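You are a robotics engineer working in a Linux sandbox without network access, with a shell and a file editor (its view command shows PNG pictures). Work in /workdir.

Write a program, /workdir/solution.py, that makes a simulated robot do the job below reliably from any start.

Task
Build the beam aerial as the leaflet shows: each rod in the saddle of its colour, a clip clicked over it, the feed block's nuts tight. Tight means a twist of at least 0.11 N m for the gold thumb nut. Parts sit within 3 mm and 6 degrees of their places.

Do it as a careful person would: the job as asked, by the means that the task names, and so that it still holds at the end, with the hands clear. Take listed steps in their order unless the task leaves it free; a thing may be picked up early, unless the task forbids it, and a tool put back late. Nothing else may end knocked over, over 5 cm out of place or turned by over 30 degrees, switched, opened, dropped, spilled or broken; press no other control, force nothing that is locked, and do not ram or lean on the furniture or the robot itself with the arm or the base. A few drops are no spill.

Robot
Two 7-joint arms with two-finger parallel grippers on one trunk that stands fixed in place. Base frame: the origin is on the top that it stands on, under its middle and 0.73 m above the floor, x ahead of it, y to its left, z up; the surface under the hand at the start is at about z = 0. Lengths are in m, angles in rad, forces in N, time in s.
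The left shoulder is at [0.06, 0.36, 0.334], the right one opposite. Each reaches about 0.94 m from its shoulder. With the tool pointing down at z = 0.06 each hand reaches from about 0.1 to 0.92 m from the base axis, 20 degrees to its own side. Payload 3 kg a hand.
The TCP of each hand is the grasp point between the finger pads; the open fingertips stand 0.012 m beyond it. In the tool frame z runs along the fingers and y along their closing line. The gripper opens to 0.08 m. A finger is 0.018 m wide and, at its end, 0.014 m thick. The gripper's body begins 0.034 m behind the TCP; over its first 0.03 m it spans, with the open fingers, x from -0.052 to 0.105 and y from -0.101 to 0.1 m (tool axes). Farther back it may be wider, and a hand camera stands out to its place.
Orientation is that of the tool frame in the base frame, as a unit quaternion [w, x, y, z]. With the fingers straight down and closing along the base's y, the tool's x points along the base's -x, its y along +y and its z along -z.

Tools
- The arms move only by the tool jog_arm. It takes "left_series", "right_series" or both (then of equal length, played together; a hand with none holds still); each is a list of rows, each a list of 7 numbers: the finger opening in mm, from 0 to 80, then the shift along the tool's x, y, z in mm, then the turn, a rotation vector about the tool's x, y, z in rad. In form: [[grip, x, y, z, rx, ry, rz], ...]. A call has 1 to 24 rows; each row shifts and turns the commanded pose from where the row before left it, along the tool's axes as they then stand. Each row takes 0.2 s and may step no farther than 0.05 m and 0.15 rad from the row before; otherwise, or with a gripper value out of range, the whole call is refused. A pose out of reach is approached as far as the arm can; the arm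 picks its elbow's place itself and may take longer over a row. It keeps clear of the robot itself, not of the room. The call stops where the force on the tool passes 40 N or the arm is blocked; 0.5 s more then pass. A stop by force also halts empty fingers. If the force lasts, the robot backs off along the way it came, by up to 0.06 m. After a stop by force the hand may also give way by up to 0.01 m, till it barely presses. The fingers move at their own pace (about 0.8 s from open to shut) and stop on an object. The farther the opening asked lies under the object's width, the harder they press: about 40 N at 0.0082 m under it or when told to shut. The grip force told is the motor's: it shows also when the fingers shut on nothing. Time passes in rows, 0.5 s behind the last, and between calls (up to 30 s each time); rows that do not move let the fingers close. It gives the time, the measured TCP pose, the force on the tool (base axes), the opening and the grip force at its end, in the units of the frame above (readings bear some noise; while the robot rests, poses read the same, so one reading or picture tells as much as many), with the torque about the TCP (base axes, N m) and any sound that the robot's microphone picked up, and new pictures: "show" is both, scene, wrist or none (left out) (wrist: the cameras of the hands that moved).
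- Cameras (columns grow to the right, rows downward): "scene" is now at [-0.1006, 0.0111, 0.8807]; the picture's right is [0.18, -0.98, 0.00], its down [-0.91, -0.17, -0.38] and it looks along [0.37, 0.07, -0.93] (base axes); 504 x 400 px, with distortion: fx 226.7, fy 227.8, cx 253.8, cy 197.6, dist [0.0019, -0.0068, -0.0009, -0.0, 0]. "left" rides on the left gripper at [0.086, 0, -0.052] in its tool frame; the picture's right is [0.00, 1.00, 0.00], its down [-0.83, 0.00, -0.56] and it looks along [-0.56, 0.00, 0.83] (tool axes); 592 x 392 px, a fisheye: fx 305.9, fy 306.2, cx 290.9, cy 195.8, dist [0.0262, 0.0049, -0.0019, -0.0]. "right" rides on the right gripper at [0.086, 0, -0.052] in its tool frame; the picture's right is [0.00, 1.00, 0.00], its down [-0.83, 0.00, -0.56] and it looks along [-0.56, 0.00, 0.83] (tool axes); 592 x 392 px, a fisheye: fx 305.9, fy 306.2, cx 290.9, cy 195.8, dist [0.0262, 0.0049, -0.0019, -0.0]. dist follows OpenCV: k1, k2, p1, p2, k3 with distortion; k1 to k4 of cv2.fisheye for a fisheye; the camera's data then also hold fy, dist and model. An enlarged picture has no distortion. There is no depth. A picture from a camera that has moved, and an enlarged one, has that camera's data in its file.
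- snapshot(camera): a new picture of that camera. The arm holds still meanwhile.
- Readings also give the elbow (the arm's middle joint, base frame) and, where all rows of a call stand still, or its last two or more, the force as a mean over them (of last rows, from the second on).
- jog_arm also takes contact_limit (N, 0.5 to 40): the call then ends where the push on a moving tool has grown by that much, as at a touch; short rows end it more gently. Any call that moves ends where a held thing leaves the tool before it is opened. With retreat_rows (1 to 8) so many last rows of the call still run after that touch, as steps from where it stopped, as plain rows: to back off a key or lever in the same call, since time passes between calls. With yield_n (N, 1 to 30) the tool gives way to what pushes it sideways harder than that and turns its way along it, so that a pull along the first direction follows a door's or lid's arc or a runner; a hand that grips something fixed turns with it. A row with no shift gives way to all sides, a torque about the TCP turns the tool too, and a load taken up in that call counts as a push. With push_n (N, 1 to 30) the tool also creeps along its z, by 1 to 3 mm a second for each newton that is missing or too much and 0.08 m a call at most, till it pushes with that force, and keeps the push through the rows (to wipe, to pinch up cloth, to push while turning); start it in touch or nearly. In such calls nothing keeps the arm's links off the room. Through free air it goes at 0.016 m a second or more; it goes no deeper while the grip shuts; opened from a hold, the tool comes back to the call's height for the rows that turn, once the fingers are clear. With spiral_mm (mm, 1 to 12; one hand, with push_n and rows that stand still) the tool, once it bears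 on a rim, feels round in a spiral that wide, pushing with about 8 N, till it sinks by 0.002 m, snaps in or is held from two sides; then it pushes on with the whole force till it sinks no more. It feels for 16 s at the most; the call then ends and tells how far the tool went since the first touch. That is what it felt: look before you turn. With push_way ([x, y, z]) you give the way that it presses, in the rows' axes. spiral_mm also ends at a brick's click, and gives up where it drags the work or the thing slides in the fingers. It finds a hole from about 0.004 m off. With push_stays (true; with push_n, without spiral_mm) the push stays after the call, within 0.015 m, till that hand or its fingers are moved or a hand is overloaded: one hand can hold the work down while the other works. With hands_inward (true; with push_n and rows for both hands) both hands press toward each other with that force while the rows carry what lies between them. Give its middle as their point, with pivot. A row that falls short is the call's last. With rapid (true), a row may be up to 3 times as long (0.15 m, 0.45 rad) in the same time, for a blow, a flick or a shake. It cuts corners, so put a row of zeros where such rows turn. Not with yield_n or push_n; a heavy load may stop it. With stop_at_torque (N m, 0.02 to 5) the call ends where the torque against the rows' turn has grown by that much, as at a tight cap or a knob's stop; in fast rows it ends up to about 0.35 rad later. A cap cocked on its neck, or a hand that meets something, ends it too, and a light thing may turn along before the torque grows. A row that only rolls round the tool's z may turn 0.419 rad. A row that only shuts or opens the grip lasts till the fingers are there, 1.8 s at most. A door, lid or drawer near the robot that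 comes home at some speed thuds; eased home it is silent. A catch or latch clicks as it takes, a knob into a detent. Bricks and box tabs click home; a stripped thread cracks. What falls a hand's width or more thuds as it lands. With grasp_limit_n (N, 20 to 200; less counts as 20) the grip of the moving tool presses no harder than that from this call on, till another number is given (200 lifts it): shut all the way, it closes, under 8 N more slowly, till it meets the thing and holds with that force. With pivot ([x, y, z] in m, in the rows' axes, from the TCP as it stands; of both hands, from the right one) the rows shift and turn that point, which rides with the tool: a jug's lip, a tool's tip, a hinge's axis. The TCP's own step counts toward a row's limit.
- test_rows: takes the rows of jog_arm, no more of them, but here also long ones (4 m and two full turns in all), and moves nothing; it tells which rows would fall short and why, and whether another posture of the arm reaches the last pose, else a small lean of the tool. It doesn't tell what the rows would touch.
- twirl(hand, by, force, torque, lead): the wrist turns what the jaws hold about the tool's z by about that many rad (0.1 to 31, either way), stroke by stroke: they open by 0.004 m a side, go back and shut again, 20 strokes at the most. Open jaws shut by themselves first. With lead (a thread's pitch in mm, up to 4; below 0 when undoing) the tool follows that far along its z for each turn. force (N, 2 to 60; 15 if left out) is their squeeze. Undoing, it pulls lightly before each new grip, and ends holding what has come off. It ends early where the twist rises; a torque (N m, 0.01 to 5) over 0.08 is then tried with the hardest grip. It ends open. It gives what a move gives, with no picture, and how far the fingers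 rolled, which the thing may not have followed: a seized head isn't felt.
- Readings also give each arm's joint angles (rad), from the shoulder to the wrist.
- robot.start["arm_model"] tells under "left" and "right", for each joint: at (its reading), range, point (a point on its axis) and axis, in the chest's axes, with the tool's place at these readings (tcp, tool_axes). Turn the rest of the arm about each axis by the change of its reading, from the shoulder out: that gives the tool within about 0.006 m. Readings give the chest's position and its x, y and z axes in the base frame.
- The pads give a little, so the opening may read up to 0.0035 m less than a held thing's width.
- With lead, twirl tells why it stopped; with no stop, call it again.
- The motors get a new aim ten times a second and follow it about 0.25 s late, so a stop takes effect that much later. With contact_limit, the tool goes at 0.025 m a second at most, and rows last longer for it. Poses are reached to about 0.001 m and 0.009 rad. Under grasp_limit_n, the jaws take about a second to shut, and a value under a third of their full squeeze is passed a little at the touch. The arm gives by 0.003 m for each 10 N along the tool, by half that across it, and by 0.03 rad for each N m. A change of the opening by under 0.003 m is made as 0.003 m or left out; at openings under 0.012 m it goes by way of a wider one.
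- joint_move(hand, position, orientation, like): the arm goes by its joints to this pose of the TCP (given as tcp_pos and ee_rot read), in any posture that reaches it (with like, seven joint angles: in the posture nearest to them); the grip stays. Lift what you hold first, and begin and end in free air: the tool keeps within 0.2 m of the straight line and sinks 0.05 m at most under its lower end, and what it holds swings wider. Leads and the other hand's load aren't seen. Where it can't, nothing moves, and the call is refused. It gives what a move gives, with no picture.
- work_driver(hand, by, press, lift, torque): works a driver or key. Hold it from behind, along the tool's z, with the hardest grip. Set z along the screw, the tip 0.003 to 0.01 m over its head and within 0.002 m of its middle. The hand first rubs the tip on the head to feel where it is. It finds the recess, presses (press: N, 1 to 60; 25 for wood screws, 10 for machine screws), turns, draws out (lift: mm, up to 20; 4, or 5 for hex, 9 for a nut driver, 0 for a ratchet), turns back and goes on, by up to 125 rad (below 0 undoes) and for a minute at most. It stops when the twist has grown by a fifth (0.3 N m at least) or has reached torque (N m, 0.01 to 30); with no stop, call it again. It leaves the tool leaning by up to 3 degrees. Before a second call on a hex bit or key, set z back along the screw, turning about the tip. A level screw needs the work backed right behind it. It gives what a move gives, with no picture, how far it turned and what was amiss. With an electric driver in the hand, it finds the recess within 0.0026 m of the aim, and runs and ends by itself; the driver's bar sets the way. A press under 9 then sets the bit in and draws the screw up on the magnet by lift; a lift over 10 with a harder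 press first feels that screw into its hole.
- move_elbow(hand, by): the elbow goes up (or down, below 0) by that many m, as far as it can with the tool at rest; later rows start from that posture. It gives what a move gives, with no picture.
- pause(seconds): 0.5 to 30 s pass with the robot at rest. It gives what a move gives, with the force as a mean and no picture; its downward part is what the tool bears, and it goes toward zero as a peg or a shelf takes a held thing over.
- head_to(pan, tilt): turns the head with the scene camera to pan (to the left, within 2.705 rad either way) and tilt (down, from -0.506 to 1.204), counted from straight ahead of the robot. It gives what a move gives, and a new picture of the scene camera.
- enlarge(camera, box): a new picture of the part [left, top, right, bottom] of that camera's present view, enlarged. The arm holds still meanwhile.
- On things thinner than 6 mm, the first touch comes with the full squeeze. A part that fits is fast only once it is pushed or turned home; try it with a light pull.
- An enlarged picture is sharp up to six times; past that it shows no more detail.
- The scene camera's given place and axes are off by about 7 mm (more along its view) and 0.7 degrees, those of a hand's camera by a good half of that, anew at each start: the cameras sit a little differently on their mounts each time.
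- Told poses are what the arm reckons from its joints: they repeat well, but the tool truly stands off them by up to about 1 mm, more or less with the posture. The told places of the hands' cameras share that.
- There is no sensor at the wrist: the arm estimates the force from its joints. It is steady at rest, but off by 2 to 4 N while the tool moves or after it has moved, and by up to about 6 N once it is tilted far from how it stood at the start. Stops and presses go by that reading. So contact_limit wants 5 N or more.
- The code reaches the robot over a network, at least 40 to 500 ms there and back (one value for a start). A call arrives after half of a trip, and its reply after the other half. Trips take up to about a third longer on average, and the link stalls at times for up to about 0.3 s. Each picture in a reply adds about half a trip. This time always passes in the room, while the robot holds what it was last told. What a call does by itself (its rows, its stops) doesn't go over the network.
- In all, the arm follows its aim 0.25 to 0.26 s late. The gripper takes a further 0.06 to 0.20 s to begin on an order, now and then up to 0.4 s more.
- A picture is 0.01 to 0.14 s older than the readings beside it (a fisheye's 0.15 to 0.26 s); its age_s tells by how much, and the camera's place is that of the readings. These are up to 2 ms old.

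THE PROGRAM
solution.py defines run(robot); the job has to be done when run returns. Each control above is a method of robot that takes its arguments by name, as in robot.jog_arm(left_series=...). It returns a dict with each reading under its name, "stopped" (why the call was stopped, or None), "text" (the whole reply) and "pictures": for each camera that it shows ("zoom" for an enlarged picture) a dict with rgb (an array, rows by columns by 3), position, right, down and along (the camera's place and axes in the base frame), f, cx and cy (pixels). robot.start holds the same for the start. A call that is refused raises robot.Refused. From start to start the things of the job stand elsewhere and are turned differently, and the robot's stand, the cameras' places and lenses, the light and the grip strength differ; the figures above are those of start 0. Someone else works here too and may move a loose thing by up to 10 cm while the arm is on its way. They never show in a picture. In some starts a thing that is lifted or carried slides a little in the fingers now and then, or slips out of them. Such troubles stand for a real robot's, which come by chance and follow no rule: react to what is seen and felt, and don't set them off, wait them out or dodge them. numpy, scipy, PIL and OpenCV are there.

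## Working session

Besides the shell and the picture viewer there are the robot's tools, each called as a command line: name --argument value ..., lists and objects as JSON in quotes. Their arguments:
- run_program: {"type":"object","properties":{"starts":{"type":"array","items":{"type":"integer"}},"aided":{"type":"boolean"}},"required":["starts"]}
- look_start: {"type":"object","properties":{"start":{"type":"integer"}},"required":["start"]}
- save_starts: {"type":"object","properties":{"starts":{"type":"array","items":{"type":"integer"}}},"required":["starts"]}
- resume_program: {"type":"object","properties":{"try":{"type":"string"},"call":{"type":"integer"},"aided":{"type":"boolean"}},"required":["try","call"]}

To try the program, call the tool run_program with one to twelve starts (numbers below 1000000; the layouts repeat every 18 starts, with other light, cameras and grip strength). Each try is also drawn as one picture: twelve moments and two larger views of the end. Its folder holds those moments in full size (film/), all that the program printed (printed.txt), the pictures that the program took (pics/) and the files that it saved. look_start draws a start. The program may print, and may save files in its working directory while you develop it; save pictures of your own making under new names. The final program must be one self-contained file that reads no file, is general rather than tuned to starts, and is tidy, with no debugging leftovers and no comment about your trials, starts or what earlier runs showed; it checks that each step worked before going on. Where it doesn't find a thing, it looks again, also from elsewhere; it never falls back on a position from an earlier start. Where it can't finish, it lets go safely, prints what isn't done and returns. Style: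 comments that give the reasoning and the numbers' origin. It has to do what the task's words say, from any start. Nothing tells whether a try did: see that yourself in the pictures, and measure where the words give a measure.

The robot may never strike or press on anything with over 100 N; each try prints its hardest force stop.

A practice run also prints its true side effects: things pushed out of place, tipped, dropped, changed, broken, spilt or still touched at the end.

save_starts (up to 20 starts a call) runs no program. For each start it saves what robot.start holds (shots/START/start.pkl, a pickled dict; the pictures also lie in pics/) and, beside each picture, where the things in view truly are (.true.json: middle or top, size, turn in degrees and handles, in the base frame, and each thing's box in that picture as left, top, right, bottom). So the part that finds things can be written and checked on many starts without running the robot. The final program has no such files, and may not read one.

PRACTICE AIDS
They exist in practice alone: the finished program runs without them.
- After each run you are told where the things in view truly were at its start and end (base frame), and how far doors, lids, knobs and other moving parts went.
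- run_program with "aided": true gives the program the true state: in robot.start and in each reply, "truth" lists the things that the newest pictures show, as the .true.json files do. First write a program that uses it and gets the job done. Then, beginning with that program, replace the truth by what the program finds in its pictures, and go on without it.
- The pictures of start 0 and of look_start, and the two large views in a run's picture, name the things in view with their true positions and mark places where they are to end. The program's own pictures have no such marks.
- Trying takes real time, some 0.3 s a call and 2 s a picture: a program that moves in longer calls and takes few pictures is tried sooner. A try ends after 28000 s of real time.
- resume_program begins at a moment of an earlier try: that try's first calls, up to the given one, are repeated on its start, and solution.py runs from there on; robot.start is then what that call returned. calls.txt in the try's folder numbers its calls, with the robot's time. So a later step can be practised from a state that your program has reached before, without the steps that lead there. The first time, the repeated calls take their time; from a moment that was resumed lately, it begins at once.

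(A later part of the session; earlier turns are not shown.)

```bash
cd /workdir; cat src/j_plan.py
```

```text
# ----------------------------------------------------------------------------------------
# Planning the next move of a part. A part that can be taken from straight above goes to its
# seat. One that lies awkwardly is first moved to open bench; one on its side is tipped upright;
# one that lies under the aerial, out of the fingers' reach, is raked out with a rod.
# ----------------------------------------------------------------------------------------

SIZE = {kind: np.ptp(corners, axis=0) for kind, corners in CORNERS.items()}
PLAY = 10 * MM  # how much wider than the part the jaws open


class Grasp:
    """A way to take a resting part. gripped is the part's pose once the jaws have shut. If it
    were set down on the same spot, the tool would end at down and the part at rest."""

    def __init__(self, cost, tool, width, opening, gripped, down=None, rest=None):
        self.cost, self.tool, self.width, self.opening = cost, tool, width, min(opening, 0.08)
        self.gripped = gripped
        self.down = tool if down is None else down
        self.rest = gripped if rest is None else rest
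        self.grip = inverse(tool) @ gripped


def fitting_grasps(kind, P):
    """Grasps from above, with the fingertips high enough to clear the seat. The block is taken
    beside its rods, across its width; the others across their x. A slight lean keeps the wrist
    off the shoulder where a saddle stands close before it."""
    if P[2, 2] < 0.9:
        return
    if kind == "block":
        places = [((x, 0, 8), yaw, 0, 28) for x in (-22, 22) for yaw in (90, 270)]
    elif kind == "nut":
        places = [((0, 0, 9), yaw, 0, 17.5) for yaw in range(0, 360, 30)]
    else:
        height, width = (10.5, 27) if kind == "clip" else (12.5, 14)
        places = [((0, 0, height), yaw, lean, width) for lean in (0, 14, -14) for yaw in (0, 180)]
    for at, yaw, lean, width in places:
        # It leans about a line 8 mm beyond the TCP, where the pads bear.
        tool = downward(np.array(at) * MM, yaw * DEG) @ about(8 * MM * UP, (0, lean * DEG, 0))
        tool = shift(z=abs(lean) / 10 * MM) @ tool
        yield Grasp(abs(lean) / 35, P @ tool, width * MM, width * MM + PLAY, P)


def tipping_grasps(kind, P):
    """Grasps that turn a clip or nut by a quarter towards upright. The hand can lean 50 degrees
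    with its camera up and 30 with it down before it nears the bench; the part falls the last 10."""
    if P[2, 2] > 0.9 or kind not in ("clip", "nut"):
        return
    if P[2, 2] > -0.9:
        tops = [unit(P[:3, 2] * [1, 1, 0])]
    else:
        tops = [(P @ turn(z=a * DEG))[:3, 1] for a in range(0, 360, 30 if kind == "nut" else 180)]
    middle = P[:3, 3]
    for top, lean in itertools.product(tops, (50 * DEG, -30 * DEG)):
        axis = np.cross(top, UP)
        rest = resting(kind, about(middle, 90 * DEG * axis) @ P)
        tipped = resting(kind, about(middle, 80 * DEG * axis) @ P)
        # The TCP is 17.5 mm up both before and after, which keeps the fingertips 3 mm up.
        at = middle + (17.5 * MM - middle[2]) * UP + (17.5 * MM - rest[2, 3]) * top
        tool = downward(at, bearing(axis) + np.pi * (lean > 0)) @ turn(y=lean)
        width = np.ptp(carry(P, CORNERS[kind]) @ axis)
        yield Grasp(0.2 * (lean < 0), tool, width, width + PLAY, P, tipped @ inverse(P) @ tool, rest)


def holds(kind, P):
    """Where the jaws can hold a part just to move it: cost, place and closing line in the part's
    frame, width, the most skew in degrees, and how high up the fingertips may be (all in mm)."""
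    x, y, z = np.eye(3)
    if kind == "nut" and abs(P[2, 2]) > 0.9:
        return [(0, 0 * x, spun(z, a * DEG)[0], 17.5, 0, 10) for a in range(0, 180, 15)]
    if kind == "nut":
        return [(0, 0 * x, unit(np.cross(P[2, :3], z)), 17.5, 24, 7), (0.3, 0 * x, z, 13, 24, 10)]
    if kind == "clip":  # A pad fits between its legs, so across them it is taken at one leg.
        found = [(0, 0 * x, x, 27, 24, 12)]
        found += [(0.4, s * 11 * x, line, width, 12, 12)
                  for s in (-1, 1) for line, width in ((y, 16), (z, 20.6))]
        return [hold for hold in found if abs(P[2, :3] @ hold[2]) < 0.5]
    if kind == "block":
        return ([(0, s * 24 * x, y, 28, 12, 10) for s in (-1, 1)] + [(0.3, 0 * x, x, 68, 0, 10)]
                + [(0.4 + abs(s) / 100, s * y, x, 6, 36, 7) for s in (-74, -55, -30, 30, 55, 74)])
    end = ROD_LENGTH[kind] / 2 - 8
    return [(0, 0 * x, x, 14, 24, 11)] + [(0.2 + abs(s) / 200, s * y, x, 6, 36, 7)
                                          for s in (-end, -45, -25, 25, 45, end)]


def side_grasps(kind, P):
    """Grasps at the holds, the plainest first. Leaning and rolling keep the hand's wide body off
    the boom; a skewed grasp turns the part as the jaws shut."""
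    places = holds(kind, P)
    choices = [(hold[0] + (lean / 50) ** 2 + (roll / 14) ** 2 + (skew / 24) ** 2, k, flip, lean, roll, skew)
               for k, hold in enumerate(places) for flip in (0, 180) for lean in (0, 18, 34, 48, -15, -28)
               for skew in range(-hold[4], hold[4] + 1, 12) for roll in (0, -5, 5, -9, 9, -13, 13)]
    for cost, k, flip, lean, roll, skew in sorted(choices):
        _, place, line, width, _, highest = places[k]
        at, opening = carry(P, place * MM), max((width + 0.4 * abs(skew)) * MM + PLAY, 0.018)
        # The outer edge of the lower finger, 14 mm thick, starts 2.7 mm over the bench. The upper
        # one of a rolled hand must still come down beside the part as the jaws shut.
        if 2.7 + (14 + opening / MM / 2 + width / 2) * np.sin(abs(roll) * DEG) > highest:
            continue
        tool = (downward(at, bearing(P[:3, :3] @ line) + (flip + skew) * DEG)
                @ turn(x=roll * DEG) @ turn(y=lean * DEG) @ shift(z=-6 * MM))
        tips = carry(tool, hand_points(opening)[HAND_TRAVEL[:, 1] != 0])[:, 2].min()
        yield Grasp(cost, shift(z=2.7 * MM - tips) @ tool, width * MM, opening, about(at, skew * DEG * UP) @ P)


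def end_grasps(kind, P):
    """A rod close alongside the boom leaves the hand no room across it. It is taken by the ends
    of its hub, with the fingertips 1.2 mm off the shaft; leaning, they cover 5 mm of a corner."""
    for lean, flip in itertools.product((34, 45, -28), (0, 180)) if kind in COLOURS else ():
        tool = downward(P[:3, 3], bearing(P[:3, 1]) + flip * DEG) @ turn(y=lean * DEG)
        yield Grasp(2.0, tool @ shift(z=-16.2 * MM), 22 * MM, 22 * MM + PLAY, P)


def shaft_grasps(kind, P):
    """Grasps square to the shaft of a rod, or of the block's rods, however it leans. Off the bench
    its height is less sure, so the jaws take it 4 mm deeper and open wider."""
    level = resting(kind, lengthwise(P[:3, 3], P[:3, 1] * [1, 1, 0]))
    up = lengthwise(P[:3, 3], P[:3, 1]) @ shift(z=-4 * MM * aloft(P)) @ inverse(level)
    for grasp in side_grasps(kind, level):
        if grasp.width < 0.01 and abs(grasp.tool[:3, 1] @ level[:3, 0]) > 0.9999:
            yield Grasp(grasp.cost, up @ grasp.tool, grasp.width, grasp.opening + 6 * MM * aloft(P), P, grasp.tool, level)


def moving_grasps(kind, P):
    """All grasps that are good enough to move a part, the plainest first."""
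    if aloft(P):
        return shaft_grasps(kind, P)
    return heapq.merge(side_grasps(kind, P), end_grasps(kind, P), key=lambda grasp: grasp.cost)


class Move:
    """One pick and place. Ways are lists of poses that start low and end at travel height."""

    def __init__(self, part, arm, grasp, cost, joints, way_in, way_out):
        self.part, self.arm, self.grasp, self.cost, self.joints = part, arm, grasp, cost, joints
        self.way_in, self.way_out = way_in, way_out
        self.seated = None  # the part's pose in the boom's frame, if it goes to its seat
        self.rest = self.way_down = self.way_off = None  # else its next pose on the bench
        self.next_joints = None
        self.sweep = None  # what a rod that serves as a rake does on its way


class Sweep:
    """The tool's poses on an arc that pushes the target to the end; the ways down to the arc and up
    from it; the arm's joints before them."""

    def __init__(self, target, arc, end):
        self.target, self.arc, self.end = target, arc, end
        self.way_in = self.way_out = self.joints = None


class Planner:
    def __init__(self, room, arms, bench, barred, part, seat):
        self.room, self.arms, self.part, self.kind = room, arms, part, part.kind
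        self.seat, self.bench, self.barred = seat, bench, barred
        last = max(k for k, other in enumerate(SEATS) if other.kind == part.kind)
        self.now, self.later = room.cloud(part), room.cloud(part, seats=SEATS[:last])
        self.seatings = {}

    def free(self, way, opening, cloud, margin):
        """Whether the hand can follow the way without touching the bench or what lies on it."""
        if carry(way[0], hand_points(opening))[:, 2].min() < 1.5 * MM:
            return False
        near = cloud.data[cloud.query_ball_point(way[0][:3, 3], 0.17)]
        steps = [way[0]] + [T for A, B in zip(way, way[1:]) for T in between(A, B, 0.012, 0.1)]
        return all(hand_gap(T, opening, near) > margin for T in steps)

    def approach(self, tool, opening, P, cloud, margin):
        """The open hand's way up from a part at P: back along the fingers first, or straight."""
        if hand_gap(tool, opening, carry(P, SKINS[self.kind])) < 1 * MM:
            return None
        for back in (0.025, 0.0) if tool[2, 2] > -0.99 else (0.0,):
            way = [tool, tool @ shift(z=-back)]
            way.append(raised(way[-1], hand_points(opening)))
            if self.free(way, opening, cloud, margin):
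                return way
        return None

    def carried(self, grasp):
        return np.vstack([hand_points(grasp.width), carry(grasp.grip, CORNERS[self.kind])])

    def departure(self, grasp, P, cloud, margin):
        """The way out with the part at P: straight up, or first level out from under the boom, with a
        turn if the part is hemmed in."""
        held = carry(grasp.grip, SKINS[self.kind])
        at_rest = cloud.query(carry(P, SKINS[self.kind]))[0].min()
        # Between two skins the distance reads up to 2.5 mm too long. What lies on top is free.
        need = 0 if aloft(P) else min(margin + 2.5 * MM, at_rest - 0.5 * MM)
        low = shift(z=3 * MM) @ grasp.tool
        for spin, length in itertools.product((0, 20, -20, 40, -40), (0, 0.025, 0.05, 0.08, 0.12)):
            for a in range(0, 360 if length else 1, 30):
                slide = length * (self.room.boom @ turn(z=a * DEG))[:3, 0]
                out = pose(slide) @ about(low[:3, 3], spin * DEG * UP) @ low
                passed = itertools.chain(
                    (shift(z=z * MM) @ out for z in (36, 24, *range(0, 80, 4))),
                    (T for B in [out] for T in between(low, B, 0.004, 0.03)))
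                if all(cloud.query(carry(T, held), distance_upper_bound=0.02)[0].min() > need
                       for T in passed):
                    way = [low, out, raised(out, self.carried(grasp))]
                    if self.free(way, grasp.width, cloud, min(margin, 2 * MM)):
                        return way
        return None

    def reach(self, arm, ways, outlines, easy):
        """The arm's cost and joints for ways that begin at one pose, or None. Where easy, with
        enough in hand that a part some mm off its place can still be reached."""
        other = arm.other.chain.links(arm.other.park)
        for way, outline in zip(ways, outlines):
            points = np.vstack([carry(T, outline) for T in way])
            if self.room.gap(points, other).min() < 0.012 * easy:
                return None
        found = arm.posture(ways[0][0], [way[1:] for way in ways], 0.2 if easy else 0.12)
        return found if found and found[0] < (1.0 if easy else 3.0) else None

    def takes(self, grasp, P, arms, margin, easy=False, later=False):
        """A move for each of the arms that can take the part at P with the grasp, now or when the
        part's turn has come."""
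        cloud = self.later if later else self.now
        way_in = self.approach(grasp.tool, grasp.opening, P, cloud, margin)
        if way_in is None:
            return []
        arms = [arm for arm in arms if norm(grasp.tool[:3, 3] - arm.chain.shoulder) < 0.95
                and not self.barred(arm, grasp.tool)]
        arms = [arm for arm in arms if self.reach(arm, [way_in], [hand_points(grasp.opening)], easy)]
        way_out = arms and self.departure(grasp, P, cloud, margin)
        if not way_out or self.view_of(arms[0], way_in[-1], P) < 0.5:
            return []
        moves = []
        for arm in arms:
            found = self.reach(arm, [way_in, way_out], [hand_points(grasp.opening), self.carried(grasp)], easy)
            if found:
                # Time counts a little: a rad of travel takes 1.5 s.
                cost = grasp.cost + found[0] + 0.1 * np.abs(found[1] - arm.joints).max()
                cost += 0.4 * (not arm.other.stands_at(arm.other.park)) - 0.3 * arm.is_near(way_in[-1])
                moves.append(Move(self.part, arm, grasp, cost, found[1], way_in, way_out))
        return moves

    def view_of(self, arm, T, P):
        """The share of the part that the camera would see with the tool at T."""
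        view, points = arm.camera_at(T), carry(P, SKINS[self.kind][::5])
        things = [(SHAPES[kind], T) for kind, T in self.room.things(self.part)
                  if kind == "boom" or T[2, 3] > 0.03]
        return np.mean(view.shows(view.project(points)) & ~hidden(view.eye, points, things))

    def seating(self, arm, grip):
        """The easiest way for the arm to hold the part over its seat: cost, joints and pose."""
        if self.kind == "nut":  # round, so any grip comes to the same
            grip = inverse(downward(inverse(grip)[:3, 3], 0))
        key = arm.hand, tuple(np.round(grip, 3).ravel())
        if key not in self.seatings:
            found = []
            for yaw in range(0, 360, 90 if self.kind == "nut" else 180):
                tool = self.room.boom @ self.seat.pose @ turn(z=yaw * DEG) @ inverse(grip)
                outline = np.vstack([hand_points(0.04), carry(grip, CORNERS[self.kind])])
                reach = not self.barred(arm, tool) and self.reach(
                    arm, [[tool, raised(tool, outline)]], [outline], False)
                if reach and reach[0] < 1.5:
                    found.append((*reach, tool))
            self.seatings[key] = found
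        return self.seatings[key]

    def fittings(self, P, arms, margin, easy=False):
        """Moves that take the part from P to its seat."""
        for grasp in fitting_grasps(self.kind, P):
            able = [arm for arm in arms if self.seating(arm, grasp.grip)]
            for move in self.takes(grasp, P, able, margin, easy, easy) if able else []:
                cost, move.next_joints, tool = min(
                    self.seating(move.arm, grasp.grip),
                    key=lambda found: found[0] + 0.1 * np.abs(found[1] - move.joints).max())
                move.cost += cost + 0.1 * np.abs(move.next_joints - move.joints).max()
                move.seated = inverse(self.room.boom) @ tool @ grasp.grip
                yield move

    def ready(self, P, arms):
        """Whether one of the arms can easily get the part further from P."""
        tippings = (self.takes(grasp, P, arms, 8 * MM, True, True) for grasp in tipping_grasps(self.kind, P))
        return any(self.fittings(P, arms, 8 * MM, True)) or any(tippings)

    def stage(self, move):
        """Finds the move a spot on the bench from which the part is ready to go on, if
        possible in the same hand. Tells whether there is one."""
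        arm, grasp = move.arm, move.grasp
        here, goal = grasp.rest[:3, 3] * [1, 1, 0], (self.room.boom @ self.seat.pose)[:3, 3]
        spots = self.bench.spots()
        # The hand wants about 0.13 m from tall things and 0.09 m from other parts, and an arm
        # is at ease about 0.5 m from its shoulder.
        tall = self.later.data[:, 2] > 0.025
        to_tall, to_low = (cKDTree(self.later.data[some, :2]).query(spots[:, :2])[0] for some in (tall, ~tall))
        to_tall = np.minimum(to_tall, capsule_gap(spots, *self.room.trunk) - 0.03)
        effort = (0.4 * norm(spots - here) + 0.3 * norm(spots - goal)
                  + 0.6 * ramp(to_tall, 0.13, 0.03) + 0.4 * ramp(to_low, 0.09, 0.03)
                  + 2 * ramp(np.abs(norm((spots - arm.chain.shoulder)[:, :2]) - 0.52), 0.1, 0.6))
        yaws = np.arange(-180, 180, 30) * DEG
        effort = effort[:, None] + 0.03 * np.abs(yaws)
        effort += np.random.default_rng(0).uniform(0, 0.25, effort.shape)  # for variety early on
        fallback, tried = None, 0
        for index in np.argsort(effort, axis=None)[:1500]:
            level = pose(spots[index // len(yaws)], yaws[index % len(yaws)] * UP) @ pose(-here)
            rest, tool = level @ grasp.rest, level @ grasp.down
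            points = carry(rest, SKINS[self.kind][::4])
            if self.later.query(points, distance_upper_bound=0.03)[0].min() < 0.025 or not self.bench.bears(points):
                continue
            way = self.approach(tool, grasp.opening, level @ grasp.down @ grasp.grip, self.now, 8 * MM)
            if way is None or self.barred(arm, tool):
                continue
            down = [tool, raised(tool, self.carried(grasp))]
            found = self.reach(arm, [down, way], [self.carried(grasp), hand_points(grasp.opening)], False)
            tried += 1
            if found and found[0] < 2:
                choice = rest, down, way, found[1]
                if self.ready(rest, [arm]):
                    fallback = choice
                    break
                if fallback is None and self.ready(rest, [arm.other]):
                    fallback = choice
            if tried > (50 if fallback else 200):
                break
        if fallback:
            move.rest, move.way_down, move.way_off, move.next_joints = fallback
        return bool(fallback)

    def best(self, grasps, margin):
        """The cheapest move with one of the grasps that has a spot to go to."""
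        moves = []
        for grasp in grasps:
            if len(moves) > 11 or (moves and grasp.cost > min(move.cost for move in moves) - 0.3):
                break
            moves += self.takes(grasp, self.part.pose, self.arms, margin)
        return next((move for move in sorted(moves, key=lambda move: move.cost)[:4]
                     if self.stage(move)), None)

    def fitting_move(self, most=3.5):
        moves = [move for move in self.fittings(self.part.pose, self.arms, 3 * MM) if move.cost < most]
        return min(moves, key=lambda move: move.cost, default=None)

    def tipping_move(self):
        return self.best(tipping_grasps(self.kind, self.part.pose), 5 * MM)

    def clearing_move(self):
        P = self.part.pose
        return self.best(moving_grasps(self.kind, P), 5 * MM) or self.best(moving_grasps(self.kind, P), 2 * MM)

    def sweeps(self, grasp, target):
        """Arcs on which the rod's free end pushes the target away from the boom, the best first.
        The rod is square to its way, so that the target doesn't slide along it. It slopes down by
        14 degrees to 4 mm over the bench, which keeps the hand's body above the aerial."""
        cloud, at = self.room.cloud(self.part, target), target.pose[:3, 3]
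        held, found = carry(grasp.grip, SKINS[self.kind][::2]), []
        room_at_first = min(0.015, cloud.query(at)[0] - MM)
        for yaw, way, radius in itertools.product(range(0, 360, 15), (-1, 1), (0.07, 0.13, 0.25)):
            frame = pose(at * [1, 1, 0], yaw * DEG * UP)  # Its y points to the hand.
            behind = (way * carry(inverse(frame) @ target.pose, CORNERS[target.kind])[:, 0]).min() - 0.011
            tip = frame @ shift(way * behind, -18 * MM, 7.5 * MM) @ turn(x=14 * DEG)
            rod = tip @ shift(y=ROD_LENGTH[self.kind] / 2 * MM)
            start = rod @ turn(z=np.pi * (inverse(grasp.grip)[1, 3] < 0)) @ inverse(grasp.grip)
            arc, end = [], at
            for length in np.arange(0, 0.24, 0.01):
                spin = about(carry(frame, (0, radius, 0)), way * length / radius * UP)
                if (self.room.off_boom(end) > 0.13 or cloud.query(carry(spin, at))[0] < room_at_first
                        or cloud.query(carry(spin @ start, held), distance_upper_bound=0.02)[0].min() < 6 * MM
                        or not self.free([spin @ start], grasp.width, cloud, 5 * MM)):
                    break
                arc, end = arc + [spin @ start], carry(spin, at)
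            gain = self.room.off_boom(end) - self.room.off_boom(at)
            if gain > 0.04:
                found.append((0.002 * len(arc) - gain, Sweep(target, arc, end)))
        return [sweep for _, sweep in sorted(found, key=lambda pair: pair[0])]

    def raking_move(self, target):
        """A move of the rod, held by one end, that sweeps the target out on its way."""
        def way_up(grasp, tool, cloud):
            there = Grasp(0, tool, grasp.width, grasp.opening, tool @ grasp.grip)
            return self.departure(there, there.gripped, cloud, 4 * MM)

        P, after = self.part.pose, self.room.cloud(self.part, target)
        for grasp in shaft_grasps(self.kind, P):
            if abs(inverse(grasp.grip)[1, 3]) < 0.055:
                continue
            moves = self.takes(grasp, P, self.arms, 4 * MM)
            for sweep in self.sweeps(grasp, target)[:24] if moves else ():
                sweep.way_in, sweep.way_out = way_up(grasp, sweep.arc[0], self.now), way_up(grasp, sweep.arc[-1], after)
                if not (sweep.way_in and sweep.way_out):
                    continue
                way = sweep.way_in[::-1] + sweep.arc[::3] + sweep.way_out
                for move in moves:
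                    found = self.reach(move.arm, [way[:1], way], [self.carried(grasp)] * 2, False)
                    if found and not self.barred(move.arm, sweep.arc[0]) and self.stage(move):
                        move.sweep, sweep.joints = sweep, found[1]
                        return move
        return None

    def gets_shut_in(self):
        """Whether the steps before the part's turn would make it harder to get at, or it would
        hinder them."""
        P = self.part.pose
        if aloft(P):
            return True
        if self.later.query(carry(P, SKINS[self.kind]))[0].min() > 0.13:
            return False

        def plainest(most, later):
            grasps = itertools.takewhile(lambda grasp: grasp.cost < most, moving_grasps(self.kind, P))
            return next((grasp.cost for grasp in grasps
                         if self.takes(grasp, P, self.arms, 5 * MM, later=later)), None)

        cost = plainest(2.5, False)
        return cost is None or plainest(max(0.6, cost + 0.2), True) is None
```

```bash
cd /workdir; cat src/k_sight.py
```

```text
# ----------------------------------------------------------------------------------------
# Looking: the boom and the leaflet first, then the cameras' errors, then the parts.
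# ----------------------------------------------------------------------------------------

SADDLES = [solid for solid in SHAPES["boom"] if solid.stuff in COLOURS and solid.reach > 0.02]
BOOM_ROOM = box((-258, 232), 30, (30, WALL), "pale")
MOSAIC_ZOOM = 4  # gives about a pixel to the mm on the bench
# Big and gaudy parts are looked for first, so that a rod's tip isn't taken for a nut, nor its
# shaft for a clip. Each has the stuff and the size of the blob that gives it away.
MARKS = {"block": ("black", 0.03), **{colour: (colour, 0.016) for colour in COLOURS},
         "nut": ("gold", 0.016), "clip": ("steel", 0.024)}
# A find's worth is its score times the share of its outline that a fit bears out. That is 0.5
# to 0.8 for a part in plain view, about 0.25 in glaring sun, and under 0.3 for a stray blob.
SURE, DOUBTFUL = 0.33, 0.17
# The space round the aerial, in the boom's frame, in which a dropped rod can come to lean on it.
AIR = np.moveaxis(np.mgrid[-0.37:0.35:0.004, -0.15:0.15:0.004, 0:0.14:0.004], 0, -1)


def lying(kind):
    """The ways a part can lie on the bench, the likeliest first, each at all its yaws."""
    if kind == "clip":  # on its side, its legs, its back or one leg
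        ways = [((90, 0), 360, 15), ((0, 0), 180, 15), ((180, 0), 180, 15), ((0, 90), 360, 15)]
    elif kind == "nut":
        ways = [((0, 0), 1, 1), ((180, 0), 1, 1), ((90, 0), 360, 20)]
    else:
        ways = [((0, 0), 180, 4)]
    return [[resting(kind, turn(z=yaw * DEG) @ turn(x * DEG, y * DEG)) for yaw in range(0, span, step)]
            for (x, y), span, step in ways]


LYING = {kind: lying(kind) for kind in MARKS}


def level_spread(length, angle):
    return [length, length, 0, 0, 0, angle]


def tinted(survey, kind, T):
    """How far, from 0 to 1, the colours bear out a find by edges. The sun leaves a part its
    colour only on the sides, a tenth of what is seen; in shade a clip's back can look black."""
    stuff = SHAPES[kind][0].stuff
    solids = [solid for solid in SHAPES[kind] if solid.stuff == stuff]
    own, *others = survey.shares(solids, T, [stuff, *COLOURS])
    if stuff in ("steel", "black"):
        return ramp(own, 0.1, 0.25)
    return ramp(own, 0.02, 0.12) * (own > 0.8 * max(others))


def identify(survey, kind, centre, slack, favoured=None):
    """The worth and the pose of the best find of that kind near the centre, by its colours or,
    if these leave doubt, by its edges. Of two ways of lying that look alike, the favoured
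    pose's wins, or else the likeliest."""
    solids, best = SHAPES[kind], (0.0, None)
    up = (LYING[kind][0][0] if favoured is None else favoured)[2, :3]
    for way in (survey.match, survey.trace):
        matches = [way(solids, poses, centre * [1, 1, 0], slack) for poses in LYING[kind]]
        for score, T in matches:
            if score < max(0.28, 0.72 * max(score for score, _ in matches)):
                continue
            angle = {"clip": 14, "nut": 14 * (abs(T[2, 2]) < 0.5)}.get(kind, 4) * DEG
            for size in (1, 0.4):
                T, share = fit(survey.view, solids, T, level_spread(3.5 * MM * size, angle * size),
                               blockers=survey.blockers)
            if way == survey.trace:  # Edges are thin, so it is the fitted pose's score that counts.
                score = way(solids, [T], np.zeros(3), MM)[0] * tinted(survey, kind, T)
            alike = np.abs(T[2, :2] ** 2 - up[:2] ** 2).max() < 0.5 or kind == "nut"
            worth = score * share * (1.0 if alike and abs(T[2, 2] - up[2]) < 0.5 else 0.92)
            best = max(best, (worth, T), key=lambda found: found[0])
        if best[0] > 0.55:
            break
    return best


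def place_boom(view, table, guess, blockers):
    """The boom's pose in the view of a camera that may be 30 mm off, and the share found."""
    turns = [turn(z=bearing(guess[:3, 0]) + a * DEG) for a in (-2, -1, 0, 1, 2)]
    T = Survey(view, table).match(SADDLES, turns, guess[:3, 3] * [1, 1, 0], 0.032, 2 * MM)[1]
    for length, angle in ((10 * MM, 1.5 * DEG), (2 * MM, 0.7 * DEG)):
        T, share = fit(view, SHAPES["boom"], T, [length] * 3 + [angle] * 3, blockers=blockers)
    return T, share


def distance_to(cells):
    return 0.01 * cv2.distanceTransform((~cells).astype(np.uint8), cv2.DIST_L2, 3)


class Bench:
    """A map of the bench in cells of 10 mm, with the boom in its middle."""

    def __init__(self, room):
        self.room = room
        steps = np.arange(-100, 100) * 0.01
        self.cells = carry(room.boom, np.stack(np.meshgrid(steps, steps, [0]), -1)[:, :, 0])
        self.bare, self.taken, self.top = np.zeros((3, *self.cells.shape[:2]), bool)
        self.free = None  # how far round each cell a part can be set down

    def index(self, points):
        local = carry(inverse(self.room.boom), points)
        return tuple(np.rint(local[..., k] / 0.01 + 100).astype(int).clip(0, 199) for k in (1, 0))

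    def shown(self, survey):
        """The cells that are near enough, and seen steeply enough, to find a part on them."""
        sight = self.cells - survey.view.eye
        return ((survey.view.f[0] / norm(sight) > 650) & (unit(sight)[..., 2] < -0.45)
                & (survey.at("seen", self.cells) > 0.99))

    def note_top(self, survey):
        """The top is the rectangle round the broad bare stretches that hang together at the boom.
        The bench's pale rim, widened to a cell, parts it from brown things beyond."""
        maps, view = survey.maps, survey.view
        size = int(0.006 * view.f[0] / view.eye[2]) * 2 + 1
        maps["bare"] = cv2.erode(np.maximum(maps["table"], 1 - maps["seen"]), np.ones((size, size)))
        self.bare |= (self.shown(survey) & (survey.at("bare", self.cells) > 0.5)
                      & (self.room.wall_gap(self.cells) > 0))
        labels = cv2.connectedComponents((distance_to(~self.bare) > 0.025).astype(np.uint8))[1]
        rows, columns = np.nonzero(np.isin(labels, labels[70:130, 70:130]) & (labels > 0))
        self.top[rows.min() - 2:rows.max() + 3, columns.min() - 2:columns.max() + 3] = True

    def note_clutter(self, survey):
        """Takes in a survey from which all known things are hidden. Strange things are those that
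        are left, if they are bigger than a part that is still to be found."""
        room = self.room
        plain = survey.at("table", self.cells) + survey.at("pale", self.cells)
        self.taken |= self.shown(survey) & (plain < 0.3)
        strange = self.taken & ~self.bare & (distance_to(~self.top) > 0.015)
        known = cKDTree(np.vstack([carry(T, SKINS[kind])[:, :2] for kind, T in room.things()]))
        strange[strange] = known.query(self.cells[strange][:, :2])[0] > 0.03
        _, labels, stats, _ = cv2.connectedComponentsWithStats(strange.astype(np.uint8))
        strange &= stats[labels, cv2.CC_STAT_AREA] > 20
        room.clutter = np.vstack([self.cells[strange] + z * UP for z in (0.01, 0.03, 0.05, 0.07)])
        # Holes of up to 50 mm are where known parts lay. Keep well off edges and strange things.
        level = distance_to(distance_to(self.bare) > 0.026) > 0.026
        self.free = np.minimum(distance_to(~level), distance_to(strange | ~self.top) - 0.07)

    def spots(self):
        return self.cells[::3, ::3][self.free[::3, ::3] > 0.045]

    def bears(self, points):
        return self.free[self.index(points)].min() > 0.015


class Sight:
    def __init__(self, robot, room, arms):
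        self.robot, self.room, self.arms = robot, room, arms
        self.scene, self.fix = robot.start["pictures"]["scene"], None
        self.table = table_colour(self.scene["rgb"])
        self.bench = None
        self.phantoms = []  # kinds and places of finds that a close look didn't bear out
        self.surveys = []  # those taken since a part was last moved

    def turn_head(self, pan, tilt):
        self.scene = self.robot.head_to(pan=pan, tilt=tilt)["pictures"]["scene"]
        self.table = table_colour(self.scene["rgb"])

    def survey(self, view, arm=None, without=None):
        """The survey of the head's view or the arm's, less the robot and all known things."""
        survey = Survey(view, arm.table if arm else self.table)
        links = [[column[:5 if each is arm else 7] for column in each.chain.links(each.joints)]
                 for each in self.arms]
        survey.hide([], 0, [np.concatenate(column) for column in zip(*links)])
        survey.hide([], 0 if without else 14 * MM, self.room.trunk)
        survey.hide(self.room.solids(without), 2.5 * MM)
        survey.hide(arm.solids() if arm else [], 1 * MM)
        return survey

    def find_fixtures(self):
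        """Finds the boom and the leaflet in the head's picture, turning the head if need be. That
        is good to 20 mm before the camera is calibrated, which is enough to move the arms."""
        room = self.room
        for head in (None, (0, 1.2), (0.5, 1.0), (-0.5, 1.0)):
            if head:
                self.turn_head(*head)
            survey = Survey(View(self.scene, self.fix), self.table)
            score, boom = find_boom(survey)
            if score < 0.3:  # A stray blob of one colour gives a sixth.
                continue
            room.boom = boom if self.fix is None else room.boom
            turns = [turn(z=bearing(boom[:3, 0]) + a * DEG) for a in range(-12, 13, 3)]
            T = boom @ shift(y=0.2)  # It stands somewhere behind the boom and faces it.
            for slack in (0.24, 0.03):
                score, T = survey.match(SHAPES["leaflet"], turns, T[:3, 3], slack, 6 * MM)
            if score > 0.35:
                room.leaflet = fit(survey.view, SHAPES["leaflet"], T, level_spread(0.015, 3 * DEG))[0]
                return
        raise Setback("the boom and the leaflet aren't to be seen")

    def calibrate_hand(self, arm):
        """Looks at the boom from four sides, two heights and both ends; that tells the camera's
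        error on its mount from the boom's pose."""
        room, stands = self.room, []
        parked = arm.other.chain.links(arm.other.park)
        for side in range(4):
            choices = []
            for x in (-0.14, -0.05, 0.04, 0.12):
                T = downward(carry(room.boom, (x, 0, 0.13 + 0.07 * (side % 2))),
                             bearing(room.boom[:3, 0]) + side * np.pi / 2)
                found = room.gap(carry(T, hand_points(0.08)), parked).min() > 0.02 and arm.posture(T, spare=0.2)
                if found:
                    choices.append((found[0] + (2 if side < 2 else -2) * x, found[1]))
            stands += sorted(choices, key=lambda pair: pair[0])[:1]
        seen = []
        for _, joints in sorted(stands, key=lambda pair: -pair[1][6]):
            try:
                arm.travel(joints)
            except Setback:
                continue
            along = (arm.tcp - room.boom)[:3, 3] @ room.boom[:3, 0]
            view = arm.look(carry(room.boom, [(along + x, 0, 0.05) for x in (-0.11, 0.11)]))
            arm.table = table_colour(view.rgb)
            T, share = place_boom(view, arm.table, room.boom, arm.solids())
            if share > 0.4:
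                seen.append((view, T, arm.solids()))
        if len(seen) < 2:
            raise Setback(f"the {arm.hand} hand's camera doesn't see the boom")
        arm.fix, arm.boom = calibrate(*zip(*seen))

    def mosaic(self):
        """The head's view of the bench within the arms' reach, put together from enlarged tiles."""
        view = View(self.scene, self.fix)
        ground = np.array([(x, y, z) for x in np.arange(-0.06, 0.9, 0.02)
                           for y in np.arange(-0.74, 0.75, 0.02) for z in (0, 0.04)])
        ground = ground[(self.room.wall_gap(ground) > 0) & (norm(ground) < 0.9)]
        pixels = view.project(ground).clip(0, view.size - 1)
        low, high = pixels.min(0), pixels.max(0)
        focal = MOSAIC_ZOOM * view.f[0]
        centre, size = MOSAIC_ZOOM * (view.centre - low), (MOSAIC_ZOOM * (high - low)).astype(int)
        lens = {name: self.scene[name] for name in ("position", "right", "down", "along")}
        lens.update(f=focal, cx=centre[0], cy=centre[1], rgb=np.zeros((size[1], size[0], 3), np.uint8))
        flat = (np.stack(np.meshgrid(*map(np.arange, size)), -1) - centre) / focal
        points = carry(view.told, np.dstack([flat, np.ones(size[::-1])]))
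        counts = np.ceil(size / view.size[0]).astype(int)
        for index in itertools.product(*map(range, counts)):
            first, last = size * index // counts, size * np.add(index, 1) // counts
            # Tiles overlap a little, since the enlarged picture is free of the lens's distortion.
            frame = np.r_[low + first / MOSAIC_ZOOM - 4, low + last / MOSAIC_ZOOM + 4]
            frame = frame.clip(0, np.tile(view.size, 2)).astype(int).tolist()
            tile = View(self.robot.enlarge(camera="scene", box=frame)["pictures"]["zoom"])
            part = np.s_[first[1]:last[1], first[0]:last[0]]
            lens["rgb"][part] = cv2.remap(tile.rgb, tile.project(points[part]).astype(np.float32), None,
                                          cv2.INTER_CUBIC, borderMode=cv2.BORDER_REPLICATE)
        return View(lens, self.fix)

    def overview(self):
        """Parks the arms and looks for the missing parts from the head. The first time, the
        boom, whose pose the hands have measured, calibrates the head's camera."""
        for arm in self.arms:
            arm.retire()
        self.turn_head(0, 1.2)
        view = self.mosaic()
        if self.bench is None:
            T, share = place_boom(view, self.table, self.room.boom, [])
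            self.fix = calibrate([view], [T], [[]], self.room.boom)[0] if share > 0.4 else np.eye(4)
            view = View(view.picture, self.fix)
            self.bench = Bench(self.room)
        self.find_fixtures()
        return self.gather(self.survey(view))

    def missing(self, kind):
        return sum(seat.kind == kind for seat in SEATS) - sum(part.kind == kind for part in self.room.parts)

    def within_reach(self, points):
        """The robot stands at the bench's front edge, and an arm reaches 0.94 m. The leaflet's
        pale corners would pass for clips."""
        room = self.room
        reach = np.min([norm(points - arm.chain.shoulder) for arm in self.arms], 0)
        return ((points[..., 0] > -0.03) & (reach < 0.94) & (room.wall_gap(points) > 0)
                & (capsule_gap(points, *room.trunk) > -0.01)
                & (LEAFLET_ROOM.gap(carry(inverse(room.leaflet), points + 5 * MM * UP)) > 5 * MM))

    def close_up(self, arm, kind, T, without=None):
        """The survey of an enlarged picture of a part at T, by the arm's camera or the head's."""
        corners = carry(T, CORNERS[kind])
        points = np.vstack([corners + 0.018 * way for way in np.r_[np.eye(3)[:2], -np.eye(3)[:2]]])
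        view = arm.look(points) if arm else enlarged(
            self.robot, "scene", View(self.scene, self.fix), points, self.fix)
        return self.survey(view, arm, without)

    def take_finds(self, survey, arm, kind, places, slack):
        """Notes the missing parts of a kind that lie at the places. A doubtful find gets a
        second look, enlarged, which is sharper and is exposed for that spot."""
        finds = [identify(survey, kind, place, slack) for place in places]
        done, looks = [part.pose[:3, 3] for part in self.room.loose(kind)], 0
        for worth, T in sorted(finds, key=lambda found: -found[0]):
            if worth < DOUBTFUL or not self.missing(kind):
                break
            at, seen = T[:3, 3], survey
            if not self.within_reach(at) or any(norm(other - at) < 0.016 for other in done):
                continue
            done.append(at)
            strikes = sum(other == kind and norm(place - at) < 0.012 for other, place in self.phantoms)
            need = SURE + 0.09 * min(strikes, 2)
            if looks < 4 and not (worth > need + 0.1 and survey.on_bench(SHAPES[kind], T)):
                looks, seen = looks + 1, self.close_up(arm, kind, T)
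                print("doubt", kind, round(worth, 2), T[:3, 3])
                worth, T = identify(seen, kind, at, 0.012)
            if worth > need and seen.on_bench(SHAPES[kind], T) and self.within_reach(T[:3, 3]):
                print("found", kind, round(worth, 2), T[:3, 3], T[2, :3].round())
                self.room.parts.append(Part(kind, T))
                survey.hide([(SHAPES[kind], T)], 2.5 * MM)

    def find_aloft(self, kind):
        """Notes a rod or the block that has fallen onto the aerial. One view can't tell its height
        and tilt, so it takes several to place its coloured ends. Its edges then tell its roll."""
        surveys, things = self.surveys[-5:], self.room.solids()
        ends = [solid for solid in SHAPES[kind] if solid.stuff in COLOURS and solid.middle[1] > 0.02][0]
        spots = coloured_spots(surveys, ends.stuff, things, carry(self.room.boom, AIR))
        best = 0.0, None
        for a, b in itertools.combinations(spots, 2):
            T = lengthwise((a + b) / 2, b - a)
            if not aloft(T) or abs(norm(b - a) / 2 - ends.middle[1]) > 0.4 * ends.reach:
                continue
            views = sorted((survey.view for survey in surveys if survey.view.shows(survey.view.project(T[:3, 3]), 10)),
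                           key=lambda view: view.scale(T[:3, 3]))[-3:]
            for roll in range(-90, 90, 20) if kind == "block" else (-30, 0, 30):
                fitted, shares = T @ turn(y=roll * DEG), []
                for view, size in itertools.product(views, (1,)):
                    fitted, share = fit(view, SHAPES[kind], fitted, [2 * MM] * 3 + [1.5 * DEG, 15 * DEG, 1.5 * DEG], T[:3, :3], things)
                    shares.append(share)
                print("  aloft?", kind, a, b, roll, np.round(shares, 2))
                best = max(best, (np.mean(shares), fitted), key=lambda found: found[0])
        print("aloft", kind, len(surveys), len(spots), round(best[0], 2), best[1] is not None and (best[1][:3, 3], best[1][:3, 1], best[1][:3, 2]))
        if best[0] > 0.5:
            self.room.parts.append(Part(kind, best[1]))

    def gather(self, survey, arm=None):
        """Notes the missing parts that the survey shows: by their colours, and failing that, by
        knots of edges. Gives the cells that it shows clearly."""
        bench = self.bench
        bench.note_top(survey)
        self.surveys.append(survey)
        for kind in filter(self.missing, ("block", *COLOURS) if len(self.surveys) > 1 else ()):
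            self.find_aloft(kind)

        def on_bench(places):
            return list(places[self.within_reach(places) & bench.top[bench.index(places)]])

        for kind, (stuff, size) in MARKS.items():
            if not self.missing(kind):
                continue
            blobs = on_bench(survey.blobs(stuff, 0.01, size))
            if kind in COLOURS:  # A blob may be a rod's tip, with the hub hidden.
                blobs += [(a + b) / 2 for a, b in itertools.combinations(blobs[:6], 2)
                          if abs(norm(a - b) - (ROD_LENGTH[kind] - 14) * MM) < 0.01]
            self.take_finds(survey, arm, kind, blobs[:24], 0.4 * size)
        for kind in filter(self.missing, MARKS):
            self.take_finds(survey, arm, kind, on_bench(survey.knots(0.008))[:24], 0.02)
        bench.note_clutter(survey)
        return distance_to(~bench.shown(survey)) > 0.02

    def all_found(self):
        return not any(self.missing(kind) for kind in MARKS)

    def best_stand(self, odds):
        """The arm, and its posture, whose camera has most of the odds in view; and those cells."""
        room, some = self.room, odds > 0.02 * odds.max()
        some[1::2] = some[:, 1::2] = False
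        cells, stands = self.bench.cells[some] + 0.008 * UP, []
        walls = [([BOOM_ROOM], room.boom), (SHAPES["leaflet"], room.leaflet)]
        spots = self.bench.cells[30:135:10, 30:175:10][self.bench.top[30:135:10, 30:175:10]]
        for spot, yaw in itertools.product(spots[spots[:, 0] > 0.08], range(0, 360, 45)):
            T = downward(spot + 0.19 * UP, yaw * DEG)
            view = self.arms[0].camera_at(T)
            near = np.nonzero((norm(cells - view.eye) < 0.4) & view.shows(view.project(cells), 25))[0]
            rays = view.eye + np.linspace(0.3, 0.95, 5)[:, None, None] * (cells[near] - view.eye)
            near = near[~hidden(view.eye, cells[near], walls) & (capsule_gap(rays, *room.trunk).min(0) > 0)]
            stands.append((odds[some][near].sum(), T, cells[near]))
        choices = []
        for gain, T, cells in sorted(stands, key=lambda stand: -stand[0]):
            if not gain or (choices and gain < 0.7 * max(choice[0] for choice in choices)):
                break
            for arm in self.arms:
                parked = arm.other.chain.links(arm.other.park)
                found = room.gap(carry(T, hand_points(0.08)), parked).min() > 0.02 and arm.posture(T, spare=0.15)
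                if found and found[0] < 1.5:
                    choices.append((gain * (0.75 if arm.stands_at(arm.park) else 1), arm, found[1], cells))
        return max(choices, key=lambda choice: choice[0])[1:] if choices else None

    def comb(self, odds, views, found):
        """Looks with the hands' cameras where the odds of a find are best, till found()."""
        odds = odds * self.within_reach(self.bench.cells)
        for _ in range(views):
            stand = None if found() else self.best_stand(odds)
            if stand is None:
                return
            arm, joints, cells = stand
            odds[cKDTree(cells).query(self.bench.cells, distance_upper_bound=0.03)[0] < 1] *= 0.3
            try:
                arm.travel(joints)
            except Setback:
                continue
            odds[self.gather(self.survey(arm.look(), arm), arm)] *= 0.05

    def search(self, found, near=None):
        """Looks for missing parts till found(): first near a place, if one is given; then from the
        head; then with the hands, above all where the head doesn't see."""
        for arm in self.arms:
            if not found() and not arm.stands_at(arm.park) and self.bench:
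                arm.rise()
                self.gather(self.survey(arm.look(), arm), arm)
        if near is not None:
            self.comb(np.exp(-0.5 * (norm((self.bench.cells - near)[..., :2]) / 0.08) ** 2), 2, found)
        if not found():
            seen = self.overview()
            odds = np.exp(-0.5 * (norm(self.bench.cells - self.room.boom[:3, 3]) / 0.25) ** 2)
            self.comb(odds * np.where(seen, 0.03, 1), 14, found)

    def examine(self, arm, part):
        """Measures a loose part from close by. One that isn't there is struck off the list."""
        kind, expected = part.kind, part.pose
        survey = self.close_up(arm, kind, expected, part)
        spread = level_spread(2.5 * MM, 2 * DEG) if aloft(expected) else level_spread(4 * MM, 8 * DEG)
        T, share = fit(survey.view, SHAPES[kind], expected, spread, blockers=survey.blockers)
        # Of a part that is mostly hidden, or lies on the aerial, only the edges can tell. Over
        # 0.75 of its outline is borne out if it is there, and up to 0.6 by chance.
        finds = [(1.5 * (share - 0.47), T)]
        if not aloft(expected):
            finds.append(identify(survey, kind, expected[:3, 3], 0.014, expected))
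        worth, T = max(finds, key=lambda found: found[0])
        print("examine", part.kind, arm.hand, round(worth, 2), T is not None and ((T - part.pose)[:3, 3] / MM, T[2, :3]), round(share, 2))
        if worth < 0.8 * SURE:
            self.strike_off(part)
            raise Setback(f"the {kind} part isn't where it was seen")
        part.pose = T

    def strike_off(self, part):
        self.room.parts.remove(part)
        self.phantoms.append((part.kind, part.pose[:3, 3]))
```

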